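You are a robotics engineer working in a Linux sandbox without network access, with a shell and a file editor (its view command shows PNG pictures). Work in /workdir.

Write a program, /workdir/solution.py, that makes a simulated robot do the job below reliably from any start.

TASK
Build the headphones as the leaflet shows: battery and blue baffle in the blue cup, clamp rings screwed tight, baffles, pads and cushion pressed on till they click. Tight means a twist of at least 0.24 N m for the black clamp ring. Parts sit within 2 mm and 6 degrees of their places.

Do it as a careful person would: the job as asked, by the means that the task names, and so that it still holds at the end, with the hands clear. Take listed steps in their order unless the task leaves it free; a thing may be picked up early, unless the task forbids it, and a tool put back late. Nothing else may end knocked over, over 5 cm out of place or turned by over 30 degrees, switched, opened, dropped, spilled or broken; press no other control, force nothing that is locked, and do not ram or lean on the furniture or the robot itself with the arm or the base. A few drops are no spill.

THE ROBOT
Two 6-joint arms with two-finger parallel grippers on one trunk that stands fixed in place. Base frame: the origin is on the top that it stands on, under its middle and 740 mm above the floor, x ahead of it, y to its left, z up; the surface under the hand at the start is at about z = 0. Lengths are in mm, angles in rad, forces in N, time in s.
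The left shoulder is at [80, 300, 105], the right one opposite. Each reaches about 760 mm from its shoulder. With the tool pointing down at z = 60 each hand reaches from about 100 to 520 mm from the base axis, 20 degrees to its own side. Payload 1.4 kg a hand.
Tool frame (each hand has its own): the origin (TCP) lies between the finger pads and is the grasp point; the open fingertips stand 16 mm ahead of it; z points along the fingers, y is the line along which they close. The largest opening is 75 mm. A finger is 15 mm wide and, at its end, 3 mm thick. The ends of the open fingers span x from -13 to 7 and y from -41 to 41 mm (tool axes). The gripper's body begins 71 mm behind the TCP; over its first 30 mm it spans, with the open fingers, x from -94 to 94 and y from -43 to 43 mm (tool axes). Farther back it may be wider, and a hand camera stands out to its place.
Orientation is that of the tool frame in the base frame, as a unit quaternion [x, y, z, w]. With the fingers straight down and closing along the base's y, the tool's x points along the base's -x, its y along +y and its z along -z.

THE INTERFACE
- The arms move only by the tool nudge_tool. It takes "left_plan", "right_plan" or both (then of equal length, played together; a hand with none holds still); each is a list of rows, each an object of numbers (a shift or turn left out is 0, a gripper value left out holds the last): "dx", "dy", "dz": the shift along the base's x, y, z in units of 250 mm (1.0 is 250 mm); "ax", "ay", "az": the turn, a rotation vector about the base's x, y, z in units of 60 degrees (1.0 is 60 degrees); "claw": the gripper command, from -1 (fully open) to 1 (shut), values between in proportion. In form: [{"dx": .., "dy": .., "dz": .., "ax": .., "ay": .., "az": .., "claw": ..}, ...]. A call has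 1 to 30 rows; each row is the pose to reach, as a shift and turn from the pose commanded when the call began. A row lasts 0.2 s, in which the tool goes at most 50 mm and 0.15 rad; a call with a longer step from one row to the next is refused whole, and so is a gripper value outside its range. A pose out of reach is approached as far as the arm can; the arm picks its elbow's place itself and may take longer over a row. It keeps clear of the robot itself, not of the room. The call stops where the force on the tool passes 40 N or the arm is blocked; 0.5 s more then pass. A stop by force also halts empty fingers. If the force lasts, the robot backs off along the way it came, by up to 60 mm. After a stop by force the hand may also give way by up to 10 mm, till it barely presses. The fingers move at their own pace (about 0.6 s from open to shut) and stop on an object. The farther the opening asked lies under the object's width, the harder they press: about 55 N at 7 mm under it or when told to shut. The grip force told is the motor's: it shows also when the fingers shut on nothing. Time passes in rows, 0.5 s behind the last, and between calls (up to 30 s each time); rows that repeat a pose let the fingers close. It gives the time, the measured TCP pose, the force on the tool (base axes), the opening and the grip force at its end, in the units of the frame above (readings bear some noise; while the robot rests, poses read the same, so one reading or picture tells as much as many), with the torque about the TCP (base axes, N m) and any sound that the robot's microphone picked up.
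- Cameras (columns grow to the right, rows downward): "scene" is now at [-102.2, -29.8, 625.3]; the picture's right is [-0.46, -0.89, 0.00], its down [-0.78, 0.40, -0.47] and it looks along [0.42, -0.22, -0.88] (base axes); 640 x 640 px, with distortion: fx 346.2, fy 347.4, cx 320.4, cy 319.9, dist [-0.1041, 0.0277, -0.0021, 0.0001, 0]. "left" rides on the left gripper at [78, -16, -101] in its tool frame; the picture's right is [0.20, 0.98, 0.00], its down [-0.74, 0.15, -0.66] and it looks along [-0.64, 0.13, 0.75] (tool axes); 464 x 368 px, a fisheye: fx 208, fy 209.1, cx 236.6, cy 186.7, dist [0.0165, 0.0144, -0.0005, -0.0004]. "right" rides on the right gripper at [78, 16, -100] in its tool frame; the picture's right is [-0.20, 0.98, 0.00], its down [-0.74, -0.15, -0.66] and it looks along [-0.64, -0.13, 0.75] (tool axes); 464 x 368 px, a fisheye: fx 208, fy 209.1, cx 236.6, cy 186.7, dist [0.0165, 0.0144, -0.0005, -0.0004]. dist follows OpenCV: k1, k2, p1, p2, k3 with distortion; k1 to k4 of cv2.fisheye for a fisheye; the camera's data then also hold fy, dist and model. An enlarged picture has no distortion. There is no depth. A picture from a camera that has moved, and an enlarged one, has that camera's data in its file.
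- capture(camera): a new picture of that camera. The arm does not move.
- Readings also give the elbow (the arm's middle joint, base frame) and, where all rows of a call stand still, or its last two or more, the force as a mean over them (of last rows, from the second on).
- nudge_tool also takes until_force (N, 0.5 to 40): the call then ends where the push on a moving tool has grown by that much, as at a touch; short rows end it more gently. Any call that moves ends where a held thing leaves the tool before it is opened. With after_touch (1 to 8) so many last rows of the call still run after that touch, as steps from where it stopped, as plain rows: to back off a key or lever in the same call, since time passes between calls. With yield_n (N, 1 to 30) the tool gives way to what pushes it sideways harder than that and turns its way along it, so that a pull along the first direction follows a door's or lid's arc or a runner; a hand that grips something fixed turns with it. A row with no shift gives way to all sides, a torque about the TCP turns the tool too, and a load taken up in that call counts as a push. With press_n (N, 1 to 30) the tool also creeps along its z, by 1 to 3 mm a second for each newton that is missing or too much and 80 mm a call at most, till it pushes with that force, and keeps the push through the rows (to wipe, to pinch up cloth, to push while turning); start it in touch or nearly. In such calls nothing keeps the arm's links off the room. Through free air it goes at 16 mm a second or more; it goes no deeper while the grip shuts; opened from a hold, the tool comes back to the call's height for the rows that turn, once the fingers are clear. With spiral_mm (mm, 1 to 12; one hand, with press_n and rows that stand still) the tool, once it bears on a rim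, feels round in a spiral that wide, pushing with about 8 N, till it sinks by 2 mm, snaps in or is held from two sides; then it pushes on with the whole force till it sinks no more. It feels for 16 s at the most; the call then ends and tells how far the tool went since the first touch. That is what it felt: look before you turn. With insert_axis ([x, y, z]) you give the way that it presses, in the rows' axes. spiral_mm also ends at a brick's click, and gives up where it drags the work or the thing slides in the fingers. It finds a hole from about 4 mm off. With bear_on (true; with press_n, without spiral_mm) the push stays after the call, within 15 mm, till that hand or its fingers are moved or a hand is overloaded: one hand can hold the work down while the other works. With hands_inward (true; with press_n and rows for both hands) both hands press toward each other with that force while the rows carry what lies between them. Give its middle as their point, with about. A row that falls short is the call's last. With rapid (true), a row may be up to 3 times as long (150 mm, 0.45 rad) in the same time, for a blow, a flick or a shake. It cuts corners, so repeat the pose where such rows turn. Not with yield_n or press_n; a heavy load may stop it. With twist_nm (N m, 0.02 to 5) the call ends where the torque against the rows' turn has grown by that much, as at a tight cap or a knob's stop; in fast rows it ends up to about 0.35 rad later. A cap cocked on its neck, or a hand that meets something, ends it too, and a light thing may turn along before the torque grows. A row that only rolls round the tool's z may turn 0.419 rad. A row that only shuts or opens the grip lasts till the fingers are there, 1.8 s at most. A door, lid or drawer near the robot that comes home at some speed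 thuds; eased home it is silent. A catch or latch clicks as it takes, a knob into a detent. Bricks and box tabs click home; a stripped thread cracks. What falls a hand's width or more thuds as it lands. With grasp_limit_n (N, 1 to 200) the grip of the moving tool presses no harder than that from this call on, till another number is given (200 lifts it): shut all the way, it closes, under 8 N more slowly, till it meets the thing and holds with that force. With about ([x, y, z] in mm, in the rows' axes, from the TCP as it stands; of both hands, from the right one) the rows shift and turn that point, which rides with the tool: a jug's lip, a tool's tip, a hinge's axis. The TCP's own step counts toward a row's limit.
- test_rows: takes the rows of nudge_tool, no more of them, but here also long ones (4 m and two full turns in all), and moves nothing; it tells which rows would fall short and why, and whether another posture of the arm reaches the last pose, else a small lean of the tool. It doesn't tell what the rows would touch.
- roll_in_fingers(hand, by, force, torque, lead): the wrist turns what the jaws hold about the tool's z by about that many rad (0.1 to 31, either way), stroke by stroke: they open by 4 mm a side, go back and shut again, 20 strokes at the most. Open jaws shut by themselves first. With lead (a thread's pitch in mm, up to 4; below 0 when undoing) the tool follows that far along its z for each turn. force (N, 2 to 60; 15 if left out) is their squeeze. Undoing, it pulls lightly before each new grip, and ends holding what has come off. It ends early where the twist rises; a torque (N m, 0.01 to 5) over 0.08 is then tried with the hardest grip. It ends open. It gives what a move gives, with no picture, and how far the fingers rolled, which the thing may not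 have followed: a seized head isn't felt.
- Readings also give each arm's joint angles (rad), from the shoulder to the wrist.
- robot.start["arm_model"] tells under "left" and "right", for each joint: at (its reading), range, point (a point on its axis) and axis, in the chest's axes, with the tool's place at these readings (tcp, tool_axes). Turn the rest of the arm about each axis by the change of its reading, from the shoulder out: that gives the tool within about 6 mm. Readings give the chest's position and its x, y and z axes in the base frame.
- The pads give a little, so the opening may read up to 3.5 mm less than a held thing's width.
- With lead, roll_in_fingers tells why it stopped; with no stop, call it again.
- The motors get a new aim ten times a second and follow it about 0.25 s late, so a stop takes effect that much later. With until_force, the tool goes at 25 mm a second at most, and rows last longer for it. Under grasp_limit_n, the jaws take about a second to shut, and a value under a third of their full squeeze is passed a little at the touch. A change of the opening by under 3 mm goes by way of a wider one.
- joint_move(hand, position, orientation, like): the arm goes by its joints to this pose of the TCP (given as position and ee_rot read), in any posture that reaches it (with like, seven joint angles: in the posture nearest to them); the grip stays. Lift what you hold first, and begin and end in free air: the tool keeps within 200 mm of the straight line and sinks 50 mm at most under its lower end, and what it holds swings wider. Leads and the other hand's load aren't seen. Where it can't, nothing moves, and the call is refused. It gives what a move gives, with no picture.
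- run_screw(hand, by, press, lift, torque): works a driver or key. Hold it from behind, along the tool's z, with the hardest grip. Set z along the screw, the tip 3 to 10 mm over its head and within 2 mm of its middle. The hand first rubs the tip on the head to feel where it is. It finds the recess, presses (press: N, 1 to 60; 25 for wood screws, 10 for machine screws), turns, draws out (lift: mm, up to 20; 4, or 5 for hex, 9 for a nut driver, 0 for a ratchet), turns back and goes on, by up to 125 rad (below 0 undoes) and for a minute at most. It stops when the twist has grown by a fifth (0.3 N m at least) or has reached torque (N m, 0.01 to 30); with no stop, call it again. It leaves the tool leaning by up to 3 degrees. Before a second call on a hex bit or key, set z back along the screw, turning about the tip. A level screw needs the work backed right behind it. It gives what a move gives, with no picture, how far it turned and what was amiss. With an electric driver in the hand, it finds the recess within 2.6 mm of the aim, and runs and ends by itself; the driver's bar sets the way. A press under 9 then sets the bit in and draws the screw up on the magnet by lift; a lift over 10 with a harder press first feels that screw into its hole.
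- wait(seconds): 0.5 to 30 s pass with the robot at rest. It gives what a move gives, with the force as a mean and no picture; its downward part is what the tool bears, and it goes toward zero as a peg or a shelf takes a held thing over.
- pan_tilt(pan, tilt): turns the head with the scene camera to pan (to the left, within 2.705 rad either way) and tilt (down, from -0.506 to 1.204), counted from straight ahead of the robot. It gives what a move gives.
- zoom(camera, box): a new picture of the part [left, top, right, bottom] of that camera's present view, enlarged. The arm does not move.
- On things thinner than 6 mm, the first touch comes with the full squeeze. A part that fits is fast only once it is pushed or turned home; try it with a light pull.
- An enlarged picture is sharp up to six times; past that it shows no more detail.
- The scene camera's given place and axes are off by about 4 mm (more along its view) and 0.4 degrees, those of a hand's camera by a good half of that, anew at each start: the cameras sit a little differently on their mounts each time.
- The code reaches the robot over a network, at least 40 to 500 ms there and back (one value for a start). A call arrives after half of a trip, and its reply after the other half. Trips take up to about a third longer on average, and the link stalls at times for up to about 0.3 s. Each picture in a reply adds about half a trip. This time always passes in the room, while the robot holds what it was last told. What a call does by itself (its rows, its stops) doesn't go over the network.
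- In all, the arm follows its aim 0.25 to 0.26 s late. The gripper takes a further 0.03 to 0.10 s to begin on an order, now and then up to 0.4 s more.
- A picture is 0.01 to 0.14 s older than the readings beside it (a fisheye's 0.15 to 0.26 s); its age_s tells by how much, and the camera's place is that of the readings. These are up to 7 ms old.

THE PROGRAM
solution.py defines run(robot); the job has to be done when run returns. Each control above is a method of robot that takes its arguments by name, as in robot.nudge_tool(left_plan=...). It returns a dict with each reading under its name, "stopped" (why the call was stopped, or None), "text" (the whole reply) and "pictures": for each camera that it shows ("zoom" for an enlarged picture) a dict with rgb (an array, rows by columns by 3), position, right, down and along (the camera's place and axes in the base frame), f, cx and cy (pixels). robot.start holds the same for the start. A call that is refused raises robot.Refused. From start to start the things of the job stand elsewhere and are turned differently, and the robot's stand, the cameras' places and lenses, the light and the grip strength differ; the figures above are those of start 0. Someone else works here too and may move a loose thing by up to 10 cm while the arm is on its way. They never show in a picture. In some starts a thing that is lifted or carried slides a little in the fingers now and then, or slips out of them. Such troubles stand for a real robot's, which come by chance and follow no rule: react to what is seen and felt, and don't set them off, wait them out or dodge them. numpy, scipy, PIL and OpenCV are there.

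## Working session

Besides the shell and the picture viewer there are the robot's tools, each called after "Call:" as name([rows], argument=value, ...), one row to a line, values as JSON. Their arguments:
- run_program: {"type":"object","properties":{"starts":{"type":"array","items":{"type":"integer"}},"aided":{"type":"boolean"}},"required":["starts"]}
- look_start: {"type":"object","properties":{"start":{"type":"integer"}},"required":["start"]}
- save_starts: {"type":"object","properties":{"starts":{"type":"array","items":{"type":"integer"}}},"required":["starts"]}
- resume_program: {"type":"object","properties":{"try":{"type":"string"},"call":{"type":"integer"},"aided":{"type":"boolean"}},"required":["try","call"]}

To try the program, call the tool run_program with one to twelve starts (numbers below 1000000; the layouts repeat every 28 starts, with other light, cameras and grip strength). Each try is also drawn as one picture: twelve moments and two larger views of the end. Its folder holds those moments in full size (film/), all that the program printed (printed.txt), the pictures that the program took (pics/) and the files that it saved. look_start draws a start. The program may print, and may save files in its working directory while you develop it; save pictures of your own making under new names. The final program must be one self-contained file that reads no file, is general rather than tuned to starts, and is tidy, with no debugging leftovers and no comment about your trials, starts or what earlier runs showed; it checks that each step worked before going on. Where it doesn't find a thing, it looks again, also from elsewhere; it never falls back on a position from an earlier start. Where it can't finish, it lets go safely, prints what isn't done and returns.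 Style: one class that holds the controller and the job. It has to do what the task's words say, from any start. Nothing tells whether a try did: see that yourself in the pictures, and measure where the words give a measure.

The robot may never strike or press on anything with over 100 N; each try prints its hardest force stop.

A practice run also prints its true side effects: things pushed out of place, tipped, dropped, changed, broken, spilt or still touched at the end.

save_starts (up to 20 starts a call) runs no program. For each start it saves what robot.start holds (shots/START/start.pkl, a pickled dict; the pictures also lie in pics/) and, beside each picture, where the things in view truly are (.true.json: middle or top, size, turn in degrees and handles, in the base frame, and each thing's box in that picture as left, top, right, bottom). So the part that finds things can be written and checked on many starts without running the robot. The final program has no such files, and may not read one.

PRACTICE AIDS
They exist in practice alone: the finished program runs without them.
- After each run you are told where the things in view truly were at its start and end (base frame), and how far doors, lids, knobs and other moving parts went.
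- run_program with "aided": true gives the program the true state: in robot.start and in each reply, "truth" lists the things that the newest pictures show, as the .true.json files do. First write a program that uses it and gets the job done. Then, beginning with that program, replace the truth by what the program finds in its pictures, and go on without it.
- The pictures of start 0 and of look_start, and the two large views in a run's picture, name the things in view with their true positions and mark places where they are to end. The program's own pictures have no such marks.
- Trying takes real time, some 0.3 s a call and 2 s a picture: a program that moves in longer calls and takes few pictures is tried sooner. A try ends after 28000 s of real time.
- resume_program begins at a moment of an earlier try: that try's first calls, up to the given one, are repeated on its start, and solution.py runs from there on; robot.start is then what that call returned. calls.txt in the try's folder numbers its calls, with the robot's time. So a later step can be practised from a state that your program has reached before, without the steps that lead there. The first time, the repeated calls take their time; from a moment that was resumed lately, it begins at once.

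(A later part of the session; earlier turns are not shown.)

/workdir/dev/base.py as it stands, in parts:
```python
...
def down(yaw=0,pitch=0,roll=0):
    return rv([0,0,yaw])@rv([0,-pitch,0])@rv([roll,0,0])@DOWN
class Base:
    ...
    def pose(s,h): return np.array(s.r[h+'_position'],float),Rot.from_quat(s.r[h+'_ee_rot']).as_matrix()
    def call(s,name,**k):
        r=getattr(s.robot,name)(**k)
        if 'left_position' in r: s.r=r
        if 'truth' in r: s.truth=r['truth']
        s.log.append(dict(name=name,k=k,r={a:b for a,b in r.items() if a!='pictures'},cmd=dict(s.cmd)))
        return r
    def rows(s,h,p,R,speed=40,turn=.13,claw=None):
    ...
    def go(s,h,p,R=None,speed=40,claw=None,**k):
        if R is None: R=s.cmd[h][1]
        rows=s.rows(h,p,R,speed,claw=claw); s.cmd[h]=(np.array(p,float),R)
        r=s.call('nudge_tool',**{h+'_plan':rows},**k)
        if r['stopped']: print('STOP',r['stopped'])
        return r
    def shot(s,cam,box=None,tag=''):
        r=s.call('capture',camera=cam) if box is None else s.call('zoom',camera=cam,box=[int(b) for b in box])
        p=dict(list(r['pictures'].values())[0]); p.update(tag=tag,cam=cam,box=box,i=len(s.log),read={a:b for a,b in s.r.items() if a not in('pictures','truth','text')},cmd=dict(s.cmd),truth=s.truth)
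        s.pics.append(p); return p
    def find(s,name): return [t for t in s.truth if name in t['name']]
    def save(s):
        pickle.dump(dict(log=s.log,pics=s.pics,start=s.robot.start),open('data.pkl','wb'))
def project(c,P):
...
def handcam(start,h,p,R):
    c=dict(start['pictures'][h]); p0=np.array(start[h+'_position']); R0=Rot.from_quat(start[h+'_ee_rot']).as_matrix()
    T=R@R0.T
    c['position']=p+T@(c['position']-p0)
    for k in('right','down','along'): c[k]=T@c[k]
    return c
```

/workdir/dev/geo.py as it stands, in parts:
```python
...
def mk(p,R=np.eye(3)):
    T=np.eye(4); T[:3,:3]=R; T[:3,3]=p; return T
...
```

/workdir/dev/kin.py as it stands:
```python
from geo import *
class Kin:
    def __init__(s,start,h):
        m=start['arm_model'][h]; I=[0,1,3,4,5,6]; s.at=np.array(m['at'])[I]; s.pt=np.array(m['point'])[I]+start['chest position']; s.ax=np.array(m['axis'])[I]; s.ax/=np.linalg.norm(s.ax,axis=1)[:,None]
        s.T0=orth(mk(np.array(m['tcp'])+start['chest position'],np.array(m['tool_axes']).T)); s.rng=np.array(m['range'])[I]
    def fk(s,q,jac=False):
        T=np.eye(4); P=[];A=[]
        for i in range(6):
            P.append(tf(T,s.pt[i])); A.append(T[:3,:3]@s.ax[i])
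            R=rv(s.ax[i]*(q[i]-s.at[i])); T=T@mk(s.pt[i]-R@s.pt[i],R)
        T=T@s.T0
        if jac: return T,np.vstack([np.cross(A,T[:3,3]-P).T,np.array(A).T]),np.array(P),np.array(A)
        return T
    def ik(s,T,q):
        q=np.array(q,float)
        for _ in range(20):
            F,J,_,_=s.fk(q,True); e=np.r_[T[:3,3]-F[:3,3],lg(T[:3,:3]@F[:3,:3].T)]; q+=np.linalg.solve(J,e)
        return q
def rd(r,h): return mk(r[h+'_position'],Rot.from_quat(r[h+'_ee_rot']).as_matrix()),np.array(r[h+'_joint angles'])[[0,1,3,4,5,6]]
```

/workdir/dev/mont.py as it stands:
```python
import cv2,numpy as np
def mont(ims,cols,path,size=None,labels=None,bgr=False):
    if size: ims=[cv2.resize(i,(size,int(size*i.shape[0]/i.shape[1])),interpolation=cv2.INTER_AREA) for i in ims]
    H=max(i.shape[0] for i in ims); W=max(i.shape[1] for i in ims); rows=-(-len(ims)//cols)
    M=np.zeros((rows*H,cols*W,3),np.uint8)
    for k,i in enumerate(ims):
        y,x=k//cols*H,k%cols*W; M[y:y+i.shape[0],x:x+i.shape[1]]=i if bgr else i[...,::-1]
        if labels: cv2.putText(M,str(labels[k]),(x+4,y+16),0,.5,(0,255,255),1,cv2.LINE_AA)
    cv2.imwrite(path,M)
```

```bash
cd /workdir
cat > dev/exp2.py <<'E'
from kin import *
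import os
class B2(Base):
    def __init__(s,robot):
        super().__init__(robot); s.K={h:Kin(robot.start,h) for h in('left','right')}
    def q(s,h): return s.K[h].ik(*rd(s.r,h))
    def ok(s,h,p,R):
        try: q=s.K[h].ik(mk(p,R),[s.q(h)[0],.4,1.4,1.3,1.57,0])
        except Exception: return False
        return np.abs(s.K[h].fk(q)-mk(p,R)).max()<.1 and (q>s.K[h].rng[:,0]+.05).all() and (q<s.K[h].rng[:,1]-.05).all()
    def zoomon(s,h,P,half,tag):
        c=s.robot.start['pictures'][h] if h=='scene' else handcam(s.robot.start,h,*s.pose(h)); u=project(c,P); w=half*c['f']/np.linalg.norm(P-c['position']); H,W=c['rgb'].shape[:2]
        return s.shot(h,[max(0,u[0]-w),max(0,u[1]-w),min(W,u[0]+w),min(H,u[1]+w)],tag)
    def path(s,h,Ts,**k):
        p0,R0=s.cmd[h]; rows=[]
        for T in Ts:
            a=(T[:3,3]-p0)/250; b=lg(T[:3,:3]@R0.T)/np.radians(60); rows.append(dict(zip(('dx','dy','dz','ax','ay','az'),map(float,np.r_[a,b]))))
        s.cmd[h]=(Ts[-1][:3,3].copy(),Ts[-1][:3,:3].copy()); r=s.call('nudge_tool',**{h+'_plan':rows},**k)
        if r['stopped']: print('STOP',r['stopped'])
        return r
def parts(b):
    T=b.robot.start['truth']; F=np.array((b.find('frame')+b.find('board'))[0]['centre']); F[0]=358; F[2]=28
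    for h,sg in(('left',1),('right',-1)):
        base=np.array([60,sg*300,0]); home=b.cmd[h]
        b.go(h,[330,sg*300,110],down())
        todo=[]
        for name,half in [('battery',40),('module',40),('felt',42),('driver',40),('grille',42),('baffle',58),('ring',46),('pad',68),('cushion',68)]:
            for t in T:
                P=np.array(t['centre'])
                if name in t['name'] and (not t['tilt'] or name=='cushion') and 190<np.linalg.norm((P-base)[:2])<440 and sg*(P[1]-F[1])>0: todo.append((t['name'],half,P))
        if sg*F[1]>=0: todo.append(('band',85,F+[75,0,0]))
        for name,half,P in todo:
            az=np.arctan2(*(P-base)[1::-1])
            for yaw,dz,pitch in[(-1.2,50,0),(0,50,.25),(1.2,55,0),(0,75,0)]:
                R=down(az+yaw,pitch); p=P+[0,0,dz]+R@[-(dz-40)*.4-10,0,0]
                if not b.ok(h,p,R): continue
                if np.linalg.norm(b.cmd[h][0]-p)>70 and b.ok(h,[p[0],p[1],95],R): b.go(h,[p[0],p[1],95],R)
                b.go(h,p,R); c=b.zoomon(h,P,half,name); c['P']=P
        b.go(h,[330,sg*300,110],down()); b.go(h,[250,sg*420,130],down(sg*.5))
def fingers(b):
    for h,sg in(('left',1),('right',-1)):
        b.go(h,[270,sg*150,190],down(-sg*.5))
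        for yaw,pitch in[(0,0),(1.2,0),(-1.2,0),(0,.7),(1.5,.7),(-1.5,.7)]:
            R=rv([0,0,-sg*.5])@rv([0,-pitch,0])@down(yaw); p=np.array([250+pitch*100,sg*(180-pitch*60),170])
            if b.ok(h,p,R): b.go(h,p,R); b.zoomon('scene',p-R[:,2]*35,110,'side'+h)
        b.go(h,[130,sg*70,120],down(-sg*1.2))
        for claw in(-1,-.5,0,.5,1):
            b.go(h,b.cmd[h][0],claw=claw); b.shot(h,[150,110,330,250],'tips')
        b.go(h,b.cmd[h][0],claw=-1)
        b.go(h,[330,sg*300,110],down())
    h='left'
    for az in(0,-1.2,1.2):
      for r_ in(90,110,130,150,170):
        out=[]
        for yaw in(0,.9,1.5,-1.5,2.0):
            R=down(az+yaw); p=np.array([60+r_*np.cos(az),300+r_*np.sin(az),20]); p0,R0=b.cmd[h]
            T1=mk([60+250*np.cos(az),300+250*np.sin(az),100],down(az)); rows=[]
            for T in(T1,mk(p+[0,0,70],R),mk(p,R)):
                a=(T[:3,3]-p0)/250; w=lg(T[:3,:3]@R0.T)/np.radians(60); rows.append(dict(zip(('dx','dy','dz','ax','ay','az'),map(float,np.r_[a,w]))))
            try: t=b.robot.test_rows(left_plan=rows)['text']
            except Exception as e: t=str(e)
            out.append(t.replace('left hand would fall short: ','')[:150])
        print(az,r_,out,file=open('reach.txt','a'))
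def ctrl(b):
    h='left'; K=b.K[h]; rng=np.random.default_rng(0); F=np.array(b.find('frame')[0]['centre'])
    spot=F+[30,0,0]; spot[2]=0
    b.go(h,spot+[0,0,80],down(-.6),claw=1)
    for mode in('same','dither','slow'):
        for k in range(8):
            T=mk(spot+[0,0,70]+rng.uniform(-2,2,3),down(-.6)); q=K.ik(T,b.q(h)); d=np.array([.015,.03,.035,-.03,.025,.03])
            if mode=='same': Ts=[K.fk(q-d*a) for a in(1,1,.5,0)]
            elif mode=='slow': Ts=[K.fk(q-d*a) for a in(1,1,.75,.5,.3,.15,0)]
            else: Ts=[K.fk(q+d*a) for a in(-1,.8,-.6,.45,-.3,.2,-.1,0)]
            b.path(h,Ts); b.log[-1]['mode']=mode
    for yaw in(-.6,.8):
        b.go(h,spot+[0,0,50],down(yaw))
        for z in(40,34,30,27,24,21,18,15,12,15,18,21,24,27,34):
            p0,R0=b.cmd[h]; b.path(h,[mk(spot+[0,0,z],down(yaw))]*4); b.log[-1]['mode']='press'
            if b.r['stopped']: print(b.r['text']); break
    b.go(h,spot+[0,0,50],down(-.6))
    r=b.go(h,spot+[0,0,10],speed=5,until_force=4); print(r['text']); b.log[-1]['mode']='uf'
    b.call('nudge_tool',left_plan=[{}]*5,press_n=15); print(b.r['text']); b.log[-1]['mode']='pn'
    b.call('nudge_tool',left_plan=[{'dz':.08}]); b.log[-1]['mode']='up'
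def run(robot):
    b=B2(robot); n=int(os.getcwd().split('start')[-1])
    try: {7:fingers,20:ctrl}.get(n,parts)(b)
    finally: b.save()
E
cat > solution.py <<'E'
import sys; sys.path.insert(0,'/workdir/dev')
from exp2 import run
E
```

```text
(no output)
```

Call:
run_program(starts=[7,20,2,22,23,14], aided=true)

```text
start 7: the program ran to its end; ended at 78 s after 115 calls; force stops 0; side effects: none; picture: runs/006_start7/film.png
truly, at the start (base frame, mm): pouch battery middle [228.0, 115.0, 17.0], turned -86.0 degrees; radio module middle [334.0, -421.0, 17.0], turned -72.0 degrees; felt disc middle [123.0, 166.0, 4.0], turned -49.0 degrees; gold driver middle [249.0, 362.0, 20.0], turned 69.0 degrees; steel grille middle [308.0, 253.0, 19.0], turned -90.0 degrees; felt disc middle [188.0, -417.0, 15.0], turned 141.0 degrees; gold driver middle [554.0, -371.0, 8.0], turned 65.0 degrees; steel grille middle [308.0, -323.0, 19.0], turned -90.0 degrees; blue baffle middle [318.0, 153.0, 18.0], turned -90.0 degrees; black clamp ring middle [182.0, 19.0, 17.0], turned 37.0 degrees; brown ear pad middle [486.0, 266.0, 27.0], turned 174.0 degrees; red baffle middle [318.0, -223.0, 18.0], turned -90.0 degrees; black clamp ring middle [179.0, -202.0, 16.0], turned 146.0 degrees; brown ear pad middle [434.0, -225.0, 27.0], turned -90.0 degrees; headband cushion middle [450.0, -430.0, 28.0], turned 57.0 degrees; headphone frame middle [358.0, -35.0, 28.0], turned -90.0 degrees
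truly, at the end (base frame, mm): pouch battery middle [228.0, 115.0, 17.0], turned -86.0 degrees; radio module middle [334.0, -421.0, 17.0], turned -72.0 degrees; felt disc middle [123.0, 166.0, 4.0], turned -49.0 degrees; gold driver middle [249.0, 362.0, 20.0], turned 69.0 degrees; steel grille middle [308.0, 253.0, 19.0], turned -90.0 degrees; felt disc middle [188.0, -417.0, 15.0], turned 141.0 degrees; gold driver middle [554.0, -371.0, 8.0], turned 65.0 degrees; steel grille middle [308.0, -323.0, 19.0], turned -90.0 degrees; blue baffle middle [318.0, 153.0, 18.0], turned -90.0 degrees; black clamp ring middle [182.0, 19.0, 17.0], turned 37.0 degrees; brown ear pad middle [486.0, 266.0, 27.0], turned 174.0 degrees; red baffle middle [318.0, -223.0, 18.0], turned -90.0 degrees; black clamp ring middle [179.0, -202.0, 16.0], turned 146.0 degrees; brown ear pad middle [434.0, -225.0, 27.0], turned -90.0 degrees; headband cushion middle [450.0, -430.0, 28.0], turned 57.0 degrees; headphone frame middle [358.0, -35.0, 28.0], turned -90.0 degrees

start 20: the program crashed; ended at 10 s after 7 calls; force stops 0; side effects: none; picture: runs/006_start20/film.png
truly, at the start (base frame, mm): pouch battery middle [228.0, 115.0, 17.0], turned -86.0 degrees; radio module middle [111.0, -11.0, 5.0], turned 155.0 degrees; felt disc middle [232.0, 191.0, 16.0], turned -90.0 degrees; gold driver middle [144.0, 96.0, 8.0], turned 135.0 degrees; steel grille middle [308.0, 253.0, 19.0], turned -90.0 degrees; felt disc middle [360.0, -450.0, 11.0], turned 141.0 degrees; steel grille middle [308.0, -323.0, 19.0], turned -90.0 degrees; blue baffle middle [318.0, 153.0, 18.0], turned -90.0 degrees; black clamp ring middle [248.0, 342.0, 20.0], turned -85.0 degrees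; brown ear pad middle [434.0, 155.0, 27.0], turned -90.0 degrees; red baffle middle [318.0, -223.0, 18.0], turned -90.0 degrees; black clamp ring middle [388.0, -367.0, 20.0], turned -115.0 degrees; brown ear pad middle [425.0, -239.0, 27.0], turned 0.0 degrees; headband cushion middle [472.0, -372.0, 28.0], turned 118.0 degrees; headphone frame middle [358.0, -35.0, 28.0], turned -90.0 degrees; grey work board middle [350.0, -35.0, 16.0], turned -90.0 degrees
truly, at the end (base frame, mm): pouch battery middle [228.0, 115.0, 17.0], turned -86.0 degrees; radio module middle [111.0, -11.0, 5.0], turned 155.0 degrees; felt disc middle [232.0, 191.0, 16.0], turned -90.0 degrees; gold driver middle [144.0, 96.0, 8.0], turned 135.0 degrees; steel grille middle [308.0, 253.0, 19.0], turned -90.0 degrees; felt disc middle [360.0, -450.0, 11.0], turned 141.0 degrees; steel grille middle [308.0, -323.0, 19.0], turned -90.0 degrees; blue baffle middle [318.0, 153.0, 18.0], turned -90.0 degrees; black clamp ring middle [248.0, 342.0, 20.0], turned -85.0 degrees; brown ear pad middle [459.0, 106.0, 27.0], turned -90.0 degrees; red baffle middle [318.0, -223.0, 18.0], turned -90.0 degrees; black clamp ring middle [388.0, -367.0, 20.0], turned -115.0 degrees; brown ear pad middle [425.0, -239.0, 27.0], turned 0.0 degrees; headband cushion middle [472.0, -372.0, 28.0], turned 118.0 degrees; headphone frame middle [358.0, -35.0, 28.0], turned -90.0 degrees; grey work board middle [350.0, -35.0, 16.0], turned -90.0 degrees
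Traceback (most recent call last):
  File "/workdir/dev/exp2.py", line 86, in run
    try: {7:fingers,20:ctrl}.get(n,parts)(b)
         ~~~~~~~~~~~~~~~~~~~~~~~~~~~~~~~~^^^
  File "/workdir/dev/exp2.py", line 74, in ctrl
    b.path(h,Ts); b.log[-1]['mode']=mode
    ~~~~~~^^^^^^
  File "/workdir/dev/exp2.py", line 18, in path
    s.cmd[h]=(Ts[-1][:3,3].copy(),Ts[-1][:3,:3].copy()); r=s.call('nudge_tool',**{h+'_plan':rows},**k)
                                                           ~~~~~~^^^^^^^^^^^^^^^^^^^^^^^^^^^^^^^^^^^^^
  File "/workdir/dev/base.py", line 15, in call
    r=getattr(s.robot,name)(**k)
Refused: row 1 steps farther than a row can; nothing moved

start 2: the program ran to its end; ended at 128 s after 87 calls; force stops 0; side effects: none; picture: runs/006_start2/film.png
truly, at the start (base frame, mm): pouch battery middle [228.0, 215.0, 17.0], turned -86.0 degrees; radio module middle [376.0, -297.0, 17.0], turned 75.0 degrees; felt disc middle [159.0, 228.0, 4.0], turned 141.0 degrees; gold driver middle [321.0, 276.0, 20.0], turned -94.0 degrees; steel grille middle [308.0, 353.0, 19.0], turned -90.0 degrees; felt disc middle [59.0, -142.0, 4.0], turned -51.0 degrees; gold driver middle [454.0, -211.0, 20.0], turned -102.0 degrees; steel grille middle [308.0, -223.0, 19.0], turned -90.0 degrees; blue baffle middle [171.0, 39.0, 14.0], turned -140.0 degrees; black clamp ring middle [429.0, 387.0, 20.0], turned -70.0 degrees; brown ear pad middle [424.0, 269.0, 27.0], turned 31.0 degrees; red baffle middle [234.0, -137.0, 18.0], turned -11.0 degrees; black clamp ring middle [537.0, -204.0, 14.0], turned -144.0 degrees; brown ear pad middle [481.0, -348.0, 23.0], turned -147.0 degrees; headband cushion middle [332.0, -354.0, 20.0], turned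 -128.0 degrees; headphone frame middle [358.0, 65.0, 28.0], turned -90.0 degrees
truly, at the end (base frame, mm): pouch battery middle [228.0, 215.0, 17.0], turned -86.0 degrees; radio module middle [376.0, -297.0, 17.0], turned 75.0 degrees; felt disc middle [159.0, 228.0, 4.0], turned 141.0 degrees; gold driver middle [321.0, 276.0, 20.0], turned -94.0 degrees; steel grille middle [308.0, 353.0, 19.0], turned -90.0 degrees; felt disc middle [59.0, -142.0, 4.0], turned -51.0 degrees; gold driver middle [454.0, -211.0, 20.0], turned -102.0 degrees; steel grille middle [308.0, -223.0, 19.0], turned -90.0 degrees; blue baffle middle [171.0, 39.0, 14.0], turned -140.0 degrees; black clamp ring middle [429.0, 387.0, 20.0], turned -70.0 degrees; brown ear pad middle [424.0, 269.0, 27.0], turned 31.0 degrees; red baffle middle [234.0, -137.0, 18.0], turned -11.0 degrees; black clamp ring middle [537.0, -204.0, 14.0], turned -144.0 degrees; brown ear pad middle [481.0, -348.0, 23.0], turned -147.0 degrees; headband cushion middle [332.0, -354.0, 20.0], turned -128.0 degrees; headphone frame middle [358.0, 65.0, 28.0], turned -90.0 degrees

start 22: the program ran to its end; ended at 129 s after 95 calls; force stops 0; side effects: none; picture: runs/006_start22/film.png
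truly, at the start (base frame, mm): pouch battery middle [228.0, 215.0, 17.0], turned -86.0 degrees; radio module middle [177.0, 201.0, 11.0], turned -80.0 degrees; felt disc middle [389.0, 431.0, 16.0], turned 74.0 degrees; gold driver middle [176.0, 382.0, 11.0], turned 135.0 degrees; steel grille middle [308.0, 353.0, 19.0], turned -90.0 degrees; felt disc middle [94.0, -51.0, 4.0], turned 176.0 degrees; gold driver middle [327.0, -141.0, 20.0], turned -38.0 degrees; steel grille middle [308.0, -223.0, 19.0], turned -90.0 degrees; blue baffle middle [156.0, 73.0, 12.0], turned 3.0 degrees; black clamp ring middle [292.0, 275.0, 20.0], turned -161.0 degrees; brown ear pad middle [414.0, 261.0, 27.0], turned -122.0 degrees; red baffle middle [255.0, -323.0, 18.0], turned -170.0 degrees; black clamp ring middle [486.0, -315.0, 20.0], turned 159.0 degrees; brown ear pad middle [451.0, -124.0, 27.0], turned 73.0 degrees; headband cushion middle [368.0, -326.0, 28.0], turned -40.0 degrees; headphone frame middle [358.0, 65.0, 28.0], turned -90.0 degrees
truly, at the end (base frame, mm): pouch battery middle [228.0, 215.0, 17.0], turned -86.0 degrees; radio module middle [177.0, 201.0, 11.0], turned -80.0 degrees; felt disc middle [389.0, 431.0, 16.0], turned 74.0 degrees; gold driver middle [176.0, 382.0, 11.0], turned 135.0 degrees; steel grille middle [308.0, 353.0, 19.0], turned -90.0 degrees; felt disc middle [94.0, -51.0, 4.0], turned 176.0 degrees; gold driver middle [327.0, -141.0, 20.0], turned -38.0 degrees; steel grille middle [308.0, -223.0, 19.0], turned -90.0 degrees; blue baffle middle [156.0, 73.0, 12.0], turned 3.0 degrees; black clamp ring middle [292.0, 275.0, 20.0], turned -161.0 degrees; brown ear pad middle [414.0, 261.0, 27.0], turned -122.0 degrees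; red baffle middle [255.0, -323.0, 18.0], turned -170.0 degrees; black clamp ring middle [486.0, -315.0, 20.0], turned 159.0 degrees; brown ear pad middle [451.0, -124.0, 27.0], turned 73.0 degrees; headband cushion middle [368.0, -326.0, 28.0], turned -40.0 degrees; headphone frame middle [358.0, 65.0, 28.0], turned -90.0 degrees

start 23: the program ran to its end; ended at 143 s after 99 calls; force stops 0; side effects: none; picture: runs/006_start23/film.png
truly, at the start (base frame, mm): pouch battery middle [228.0, 115.0, 17.0], turned -86.0 degrees; radio module middle [175.0, -174.0, 11.0], turned -29.0 degrees; felt disc middle [383.0, 324.0, 16.0], turned -176.0 degrees; gold driver middle [162.0, 146.0, 8.0], turned 21.0 degrees; steel grille middle [308.0, 253.0, 19.0], turned -90.0 degrees; felt disc middle [193.0, -380.0, 16.0], turned -56.0 degrees; gold driver middle [202.0, -58.0, 20.0], turned 149.0 degrees; steel grille middle [308.0, -323.0, 19.0], turned -90.0 degrees; blue baffle middle [255.0, 345.0, 18.0], turned 118.0 degrees; black clamp ring middle [162.0, 232.0, 8.0], turned 14.0 degrees; brown ear pad middle [434.0, 155.0, 27.0], turned -90.0 degrees; red baffle middle [318.0, -223.0, 18.0], turned -90.0 degrees; black clamp ring middle [345.0, -407.0, 20.0], turned -9.0 degrees; brown ear pad middle [434.0, -225.0, 27.0], turned -90.0 degrees; headband cushion middle [482.0, -420.0, 28.0], turned 144.0 degrees; headphone frame middle [358.0, -35.0, 28.0], turned -90.0 degrees
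truly, at the end (base frame, mm): pouch battery middle [228.0, 115.0, 17.0], turned -86.0 degrees; radio module middle [175.0, -174.0, 11.0], turned -29.0 degrees; felt disc middle [383.0, 324.0, 16.0], turned -176.0 degrees; gold driver middle [162.0, 146.0, 8.0], turned 21.0 degrees; steel grille middle [308.0, 253.0, 19.0], turned -90.0 degrees; felt disc middle [193.0, -380.0, 16.0], turned -56.0 degrees; gold driver middle [202.0, -58.0, 20.0], turned 149.0 degrees; steel grille middle [308.0, -323.0, 19.0], turned -90.0 degrees; blue baffle middle [255.0, 345.0, 18.0], turned 118.0 degrees; black clamp ring middle [162.0, 232.0, 8.0], turned 14.0 degrees; brown ear pad middle [434.0, 155.0, 27.0], turned -90.0 degrees; red baffle middle [318.0, -223.0, 18.0], turned -90.0 degrees; black clamp ring middle [345.0, -407.0, 20.0], turned -9.0 degrees; brown ear pad middle [434.0, -225.0, 27.0], turned -90.0 degrees; headband cushion middle [482.0, -420.0, 28.0], turned 144.0 degrees; headphone frame middle [358.0, -35.0, 28.0], turned -90.0 degrees

start 14: the program ran to its end; ended at 118 s after 87 calls; force stops 0; side effects: none; picture: runs/006_start14/film.png
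truly, at the start (base frame, mm): pouch battery middle [228.0, 215.0, 17.0], turned -86.0 degrees; radio module middle [188.0, -102.0, 16.0], turned -36.0 degrees; gold driver middle [412.0, 457.0, 20.0], turned -13.0 degrees; steel grille middle [308.0, 353.0, 19.0], turned -90.0 degrees; felt disc middle [210.0, -337.0, 15.0], turned 13.0 degrees; gold driver middle [152.0, 56.0, 8.0], turned 76.0 degrees; steel grille middle [308.0, -223.0, 19.0], turned -90.0 degrees; blue baffle middle [95.0, 161.0, 6.0], turned -179.0 degrees; black clamp ring middle [450.0, 369.0, 20.0], turned -21.0 degrees; brown ear pad middle [407.0, 263.0, 27.0], turned 17.0 degrees; red baffle middle [318.0, -123.0, 18.0], turned -90.0 degrees; black clamp ring middle [320.0, -287.0, 20.0], turned 175.0 degrees; brown ear pad middle [571.0, -273.0, 15.0], turned -39.0 degrees; headband cushion middle [375.0, -352.0, 21.0], turned 124.0 degrees; headphone frame middle [358.0, 65.0, 28.0], turned -90.0 degrees; grey work board middle [350.0, 65.0, 16.0], turned -90.0 degrees
truly, at the end (base frame, mm): pouch battery middle [228.0, 215.0, 17.0], turned -86.0 degrees; radio module middle [188.0, -102.0, 16.0], turned -36.0 degrees; gold driver middle [412.0, 457.0, 20.0], turned -13.0 degrees; steel grille middle [308.0, 353.0, 19.0], turned -90.0 degrees; felt disc middle [210.0, -337.0, 15.0], turned 13.0 degrees; gold driver middle [152.0, 56.0, 8.0], turned 76.0 degrees; steel grille middle [308.0, -223.0, 19.0], turned -90.0 degrees; blue baffle middle [95.0, 161.0, 6.0], turned -179.0 degrees; black clamp ring middle [450.0, 369.0, 20.0], turned -21.0 degrees; brown ear pad middle [407.0, 263.0, 27.0], turned 17.0 degrees; red baffle middle [318.0, -123.0, 18.0], turned -90.0 degrees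; black clamp ring middle [320.0, -287.0, 20.0], turned 175.0 degrees; brown ear pad middle [571.0, -273.0, 15.0], turned -39.0 degrees; headband cushion middle [375.0, -352.0, 21.0], turned 124.0 degrees; headphone frame middle [358.0, 65.0, 28.0], turned -90.0 degrees; grey work board middle [350.0, 65.0, 16.0], turned -90.0 degrees
```

```bash
cd /workdir; cut -c1-420 runs/006_start7/reach.txt | sed 's/row . (row /(/g; s/(1 is at the shoulder)//g; s/every row can be reached/OK/g' | head -20; python3 - <<'E'
import sys; sys.path.insert(0,'dev')
from mont import *; import pickle
P=pickle.load(open('runs/006_start7/data.pkl','rb'))['pics']
print([(i,p['tag']) for i,p in enumerate(P)])
S=[i for i,p in enumerate(P) if p['tag']=='sideleft']; T=[i for i,p in enumerate(P) if p['tag']=='tips']
I=S+[T[0],T[4]]
mont([P[i]['rgb'] for i in I],4,'pics/a.png',size=464,labels=I)
ims=[];L=[];seen={}
for n in(2,22,23,14):
    for i,p in enumerate(pickle.load(open(f'runs/006_start{n}/data.pkl','rb'))['pics']):
        seen.setdefault(p['tag'],[]).append((n,i,p['rgb']))
print({k:len(v) for k,v in seen.items()})
for k,idx in(('pouch battery',(0,1)),('radio module',(1,)),('felt disc',(1,)),('blue baffle',(1,)),('red baffle',(1,)),('band',(0,1)),('headband cushion',(0,1,2,4,5,6,9,10))):
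    for j in idx:
        if j<len(seen[k]): n,i,im=seen[k][j]; ims.append(im); L.append(f'{n}/{i}')
mont(ims,4,'pics/b.png',size=400,labels=L)
E
```

```text
0 90 ["row 2, 3 (row 2: the arm would meet the robot's body; short by 23.0 mm and 0.0 rad; no clear posture reaches the last pose from here; it does with the", 'every row is in reach', "row 2, 3 (row 2: the arm would meet the robot's body; short by 10.0 mm and 0.087 rad; no clear posture reaches the last pose from here; it does with t", "row 2, 3 (row 2: the arm would meet the robot's body; short by 9.0 mm and 0.087 
0 110 ["(3: the arm would meet the robot's body; short by 71.0 mm and 0.0 rad; no clear posture reaches the last pose from here; it does with the to", 'every row is in reach', 'every row is in reach', 'every row is in reach', "(3: the arm would meet the robot's body; short by 62.0 mm and 0.0 rad; no clear posture reaches the last pose from here; it does with the to"]
0 130 ["(3: the arm would meet the robot's body; short by 54.0 mm and 0.0 rad; no clear posture reaches the last pose from here; it does with the to", 'every row is in reach', 'every row is in reach', 'every row is in reach', 'every row is in reach']
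0 150 ['every row is in reach', 'every row is in reach', 'every row is in reach', 'every row is in reach', 'every row is in reach']
0 170 ['every row is in reach', 'every row is in reach', 'every row is in reach', 'every row is in reach', 'every row is in reach']
-1.2 90 ["row 2, 3 (row 2: the arm would meet the robot's body; short by 54.0 mm and 0.0 rad; no clear posture reaches the last pose from here)", "row 2, 3 (row 2: the arm would meet the robot's body; short by 11.0 mm and 0.07 rad; no clear posture reaches the last pose from here; it does with th", "row 2, 3 (row 2: the arm would meet the robot's body; short by 35.0 mm and 0.332 rad; no clear posture reaches the last
-1.2 110 ["row 2, 3 (row 2: the arm would meet the robot's body; short by 35.0 mm and 0.0 rad; no clear posture reaches the last pose from here)", 'every row is in reach', "row 2, 3 (row 2: the arm would meet the robot's body; short by 20.0 mm and 0.227 rad; no clear posture reaches the last pose from here; it does with t", "row 2, 3 (row 2: the arm would meet the robot's body; short by 23.0 mm and 0.244 rad; no clea
-1.2 130 ["row 2, 3 (row 2: the arm would meet the robot's body; short by 16.0 mm and 0.0 rad; no clear posture reaches the last pose from here; it does with the", 'every row is in reach', "row 2, 3 (row 2: the arm would meet the robot's body; short by 4.0 mm and 0.052 rad; no clear posture reaches the last pose from here; it does with th", "(3: the arm would meet the robot's body; short by 69.0 mm and 0.03
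-1.2 150 ["(3: the arm would meet the robot's body; short by 67.0 mm and 0.0 rad; no clear posture reaches the last pose from here; it does with the to", 'every row is in reach', 'every row is in reach', "(3: the arm would meet the robot's body; short by 57.0 mm and 0.0 rad; no clear posture reaches the last pose from here; it does with the to", "(3: the arm would meet the robot's body; 
-1.2 170 ["(3: the arm would meet the robot's body; short by 42.0 mm and 0.0 rad; no clear posture reaches the last pose from here; it does with the to", 'every row is in reach', 'every row is in reach', "(3: the arm would meet the robot's body; short by 21.0 mm and 0.0 rad; no clear posture reaches the last pose from here; it does with the to", "(3: the arm would meet the robot's body; 
1.2 90 ["(3: the arm would meet the robot's body; short by 64.0 mm and 0.0 rad; no clear posture reaches the last pose from here; it does with the to", "(3: the arm would meet the robot's body; short by 69.0 mm and 0.0 rad; no clear posture reaches the last pose from here)", "row 2, 3 (row 2: the arm would meet the robot's body; short by 3.0 mm and 0.035 rad; no clear posture reaches the last pose
1.2 110 ["(3: the arm would meet the robot's body; short by 38.0 mm and 0.0 rad; no clear posture reaches the last pose from here; it does with the to", "(3: the arm would meet the robot's body; short by 67.0 mm and 0.0 rad; no clear posture reaches the last pose from here; it does with the to", "(3: the arm would meet the robot's body; short by 61.0 mm and 0.0 rad; no clear posture reac
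1.2 130 ['every row is in reach', 'every row is in reach', "(3: the arm would meet the robot's body; short by 25.0 mm and 0.0 rad; no clear posture reaches the last pose from here; it does with the to", 'every row is in reach', 'row 2, 3 (row 2: joint 6 at its end ; short by 53.0 mm and 1.92 rad; no clear posture reaches the last pose from here; it does w']
1.2 150 ['every row is in reach', 'every row is in reach', 'every row is in reach', 'every row is in reach', 'row 2, 3 (row 2: joint 6 at its end ; short by 45.0 mm and 1.937 rad; no clear posture reaches the last pose from here; it does ']
1.2 170 ['every row is in reach', 'every row is in reach', 'every row is in reach', 'every row is in reach', 'row 2, 3 (row 2: joint 6 at its end ; short by 36.0 mm and 1.937 rad; no clear posture reaches the last pose from here; it does ']
[(0, 'sideleft'), (1, 'sideleft'), (2, 'sideleft'), (3, 'tips'), (4, 'tips'), (5, 'tips'), (6, 'tips'), (7, 'tips'), (8, 'sideright'), (9, 'sideright'), (10, 'sideright'), (11, 'tips'), (12, 'tips'), (13, 'tips'), (14, 'tips'), (15, 'tips')]
{'gold driver': 22, 'steel grille': 32, 'black clamp ring': 22, 'brown ear pad': 21, 'band': 7, 'radio module': 4, 'red baffle': 16, 'headband cushion': 14, 'felt disc': 8, 'pouch battery': 4, 'blue baffle': 4}
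```

View /workdir/pics/a.png

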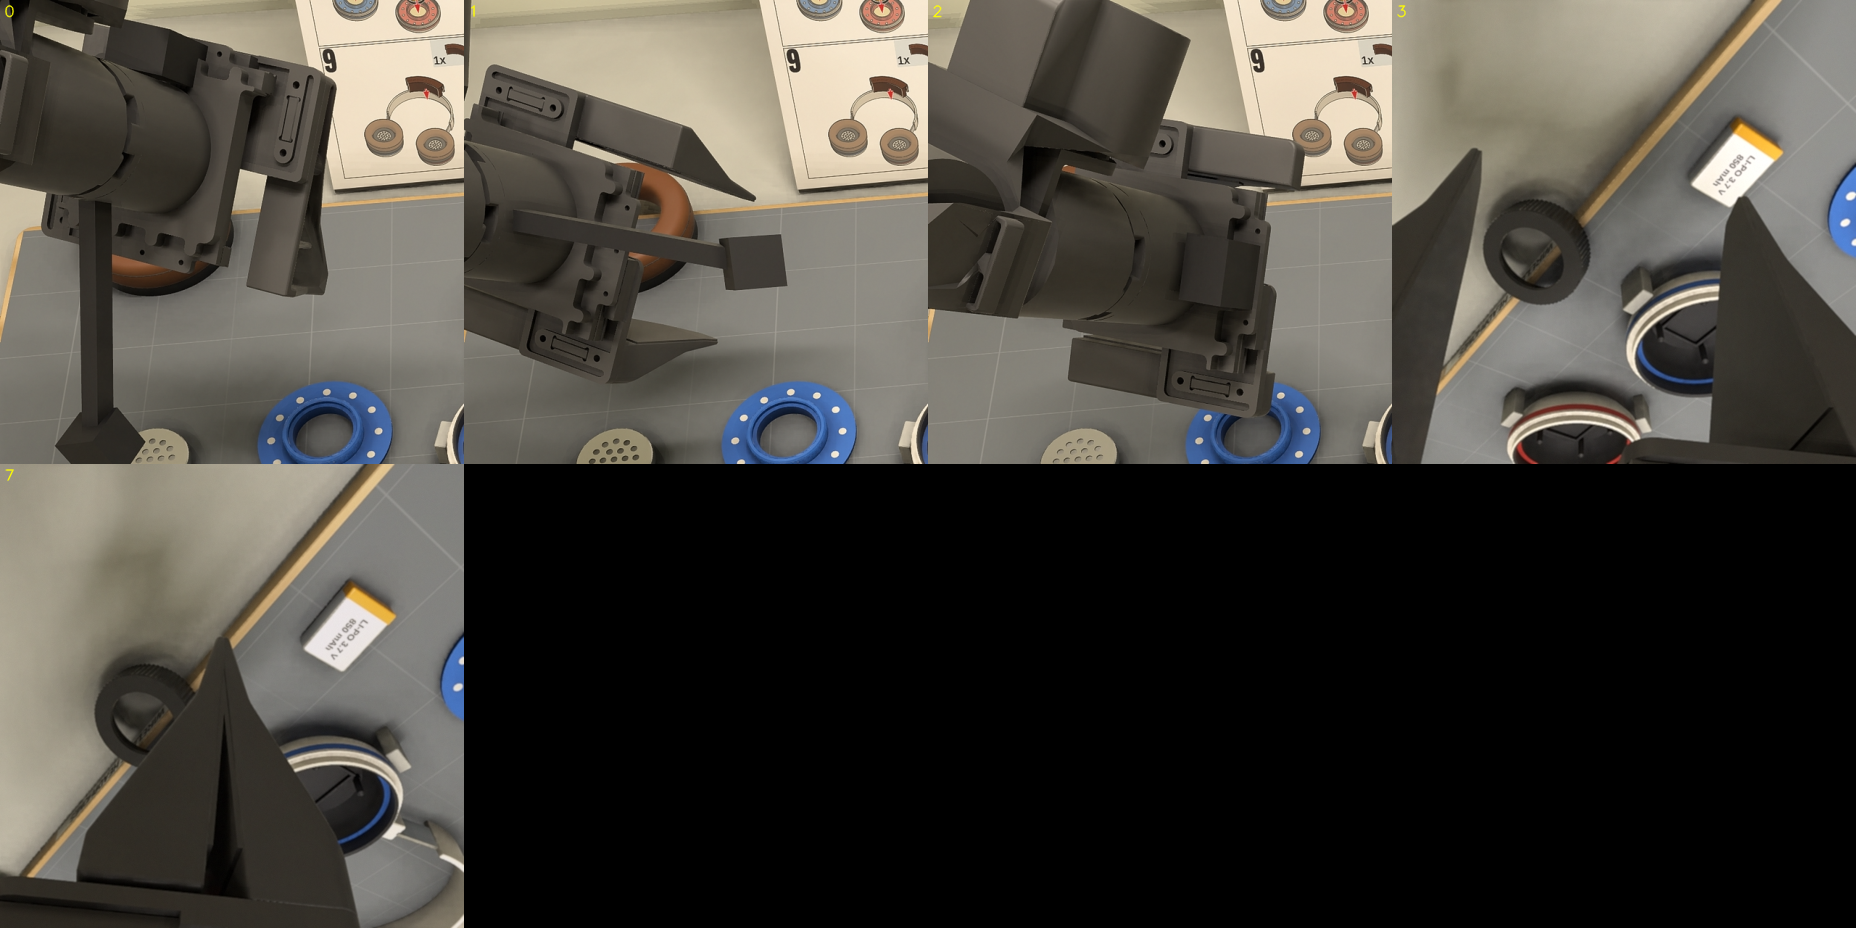

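View /workdir/pics/b.png

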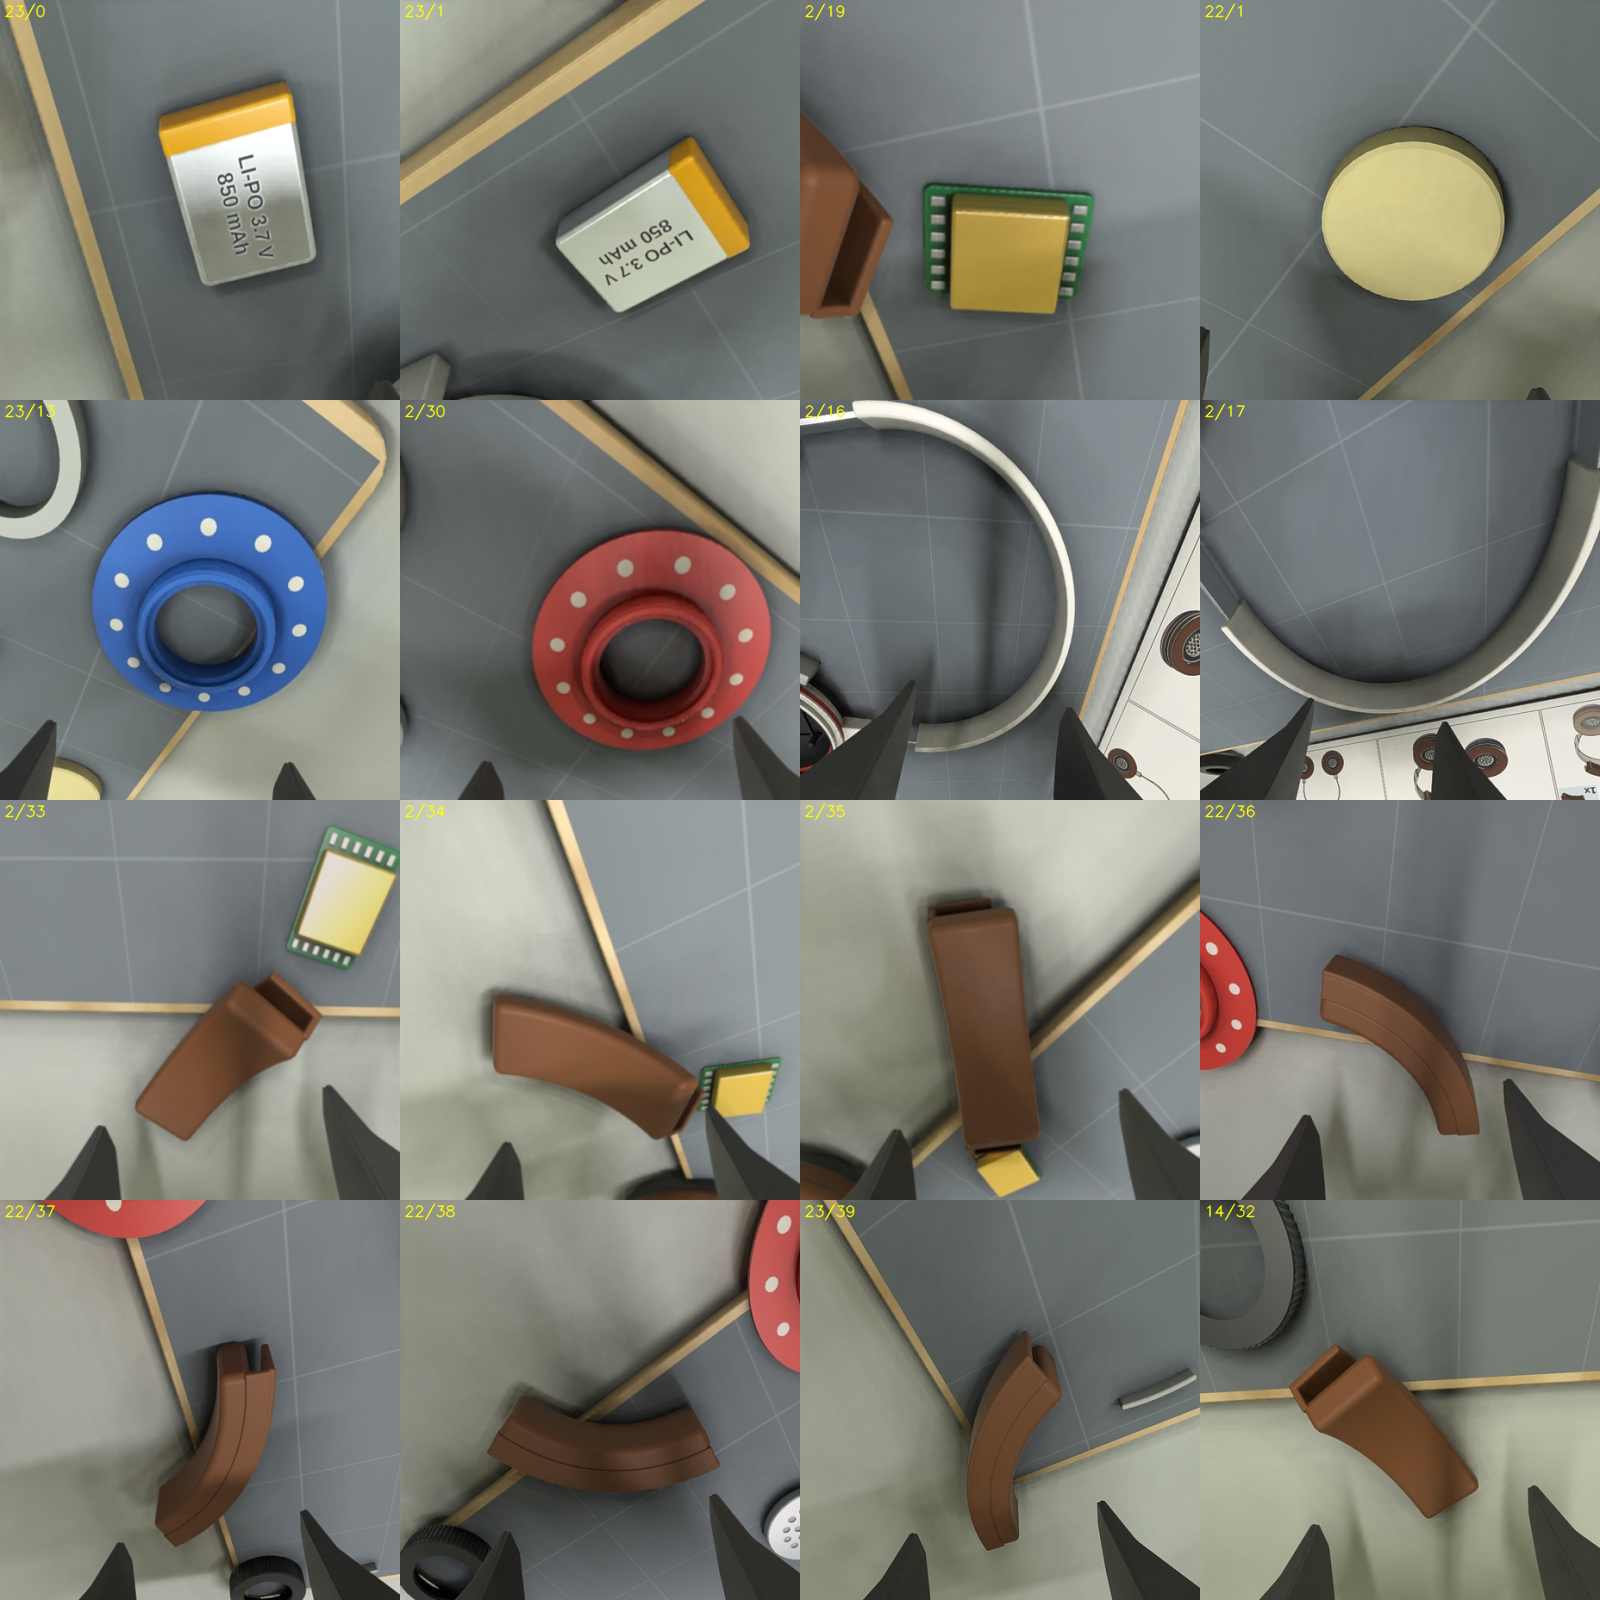

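```bash
cd /workdir
python3 - <<'E'
s=open('dev/exp2.py').read()
s=s.replace("spot=F+[30,0,0]; spot[2]=0","spot=F+[-10,0,0]; spot[2]=0").replace("b.go(h,spot+[0,0,80],down(-.6),claw=1)","b.go(h,spot+[0,0,90],down(-.6),claw=1); b.go(h,spot+[0,0,70])")
s=s.replace("def run(robot):","""def side(b):
    b.go('left',[300,150,100],down())
    R=rv([0,0,1.3])@down(0,.6)
    b.go('right',[300,-200,120],down(.4)); b.go('right',[270,-110,130],R)
    for yaw in(0,-.25,-1.57):
        b.go('left',[290,30,100],down(yaw)); b.zoomon('right',np.array([290,30,130.]),80,'side'); b.shot('right',None,'sidefull')
    b.go('left',[290,30,100],down(-1.57),claw=1); b.zoomon('right',np.array([290,30,130.]),80,'side')
def run(robot):""").replace("{7:fingers,20:ctrl}","{7:side,4:ctrl}")
open('dev/exp2.py','w').write(s)
E
```

```text
(no output)
```

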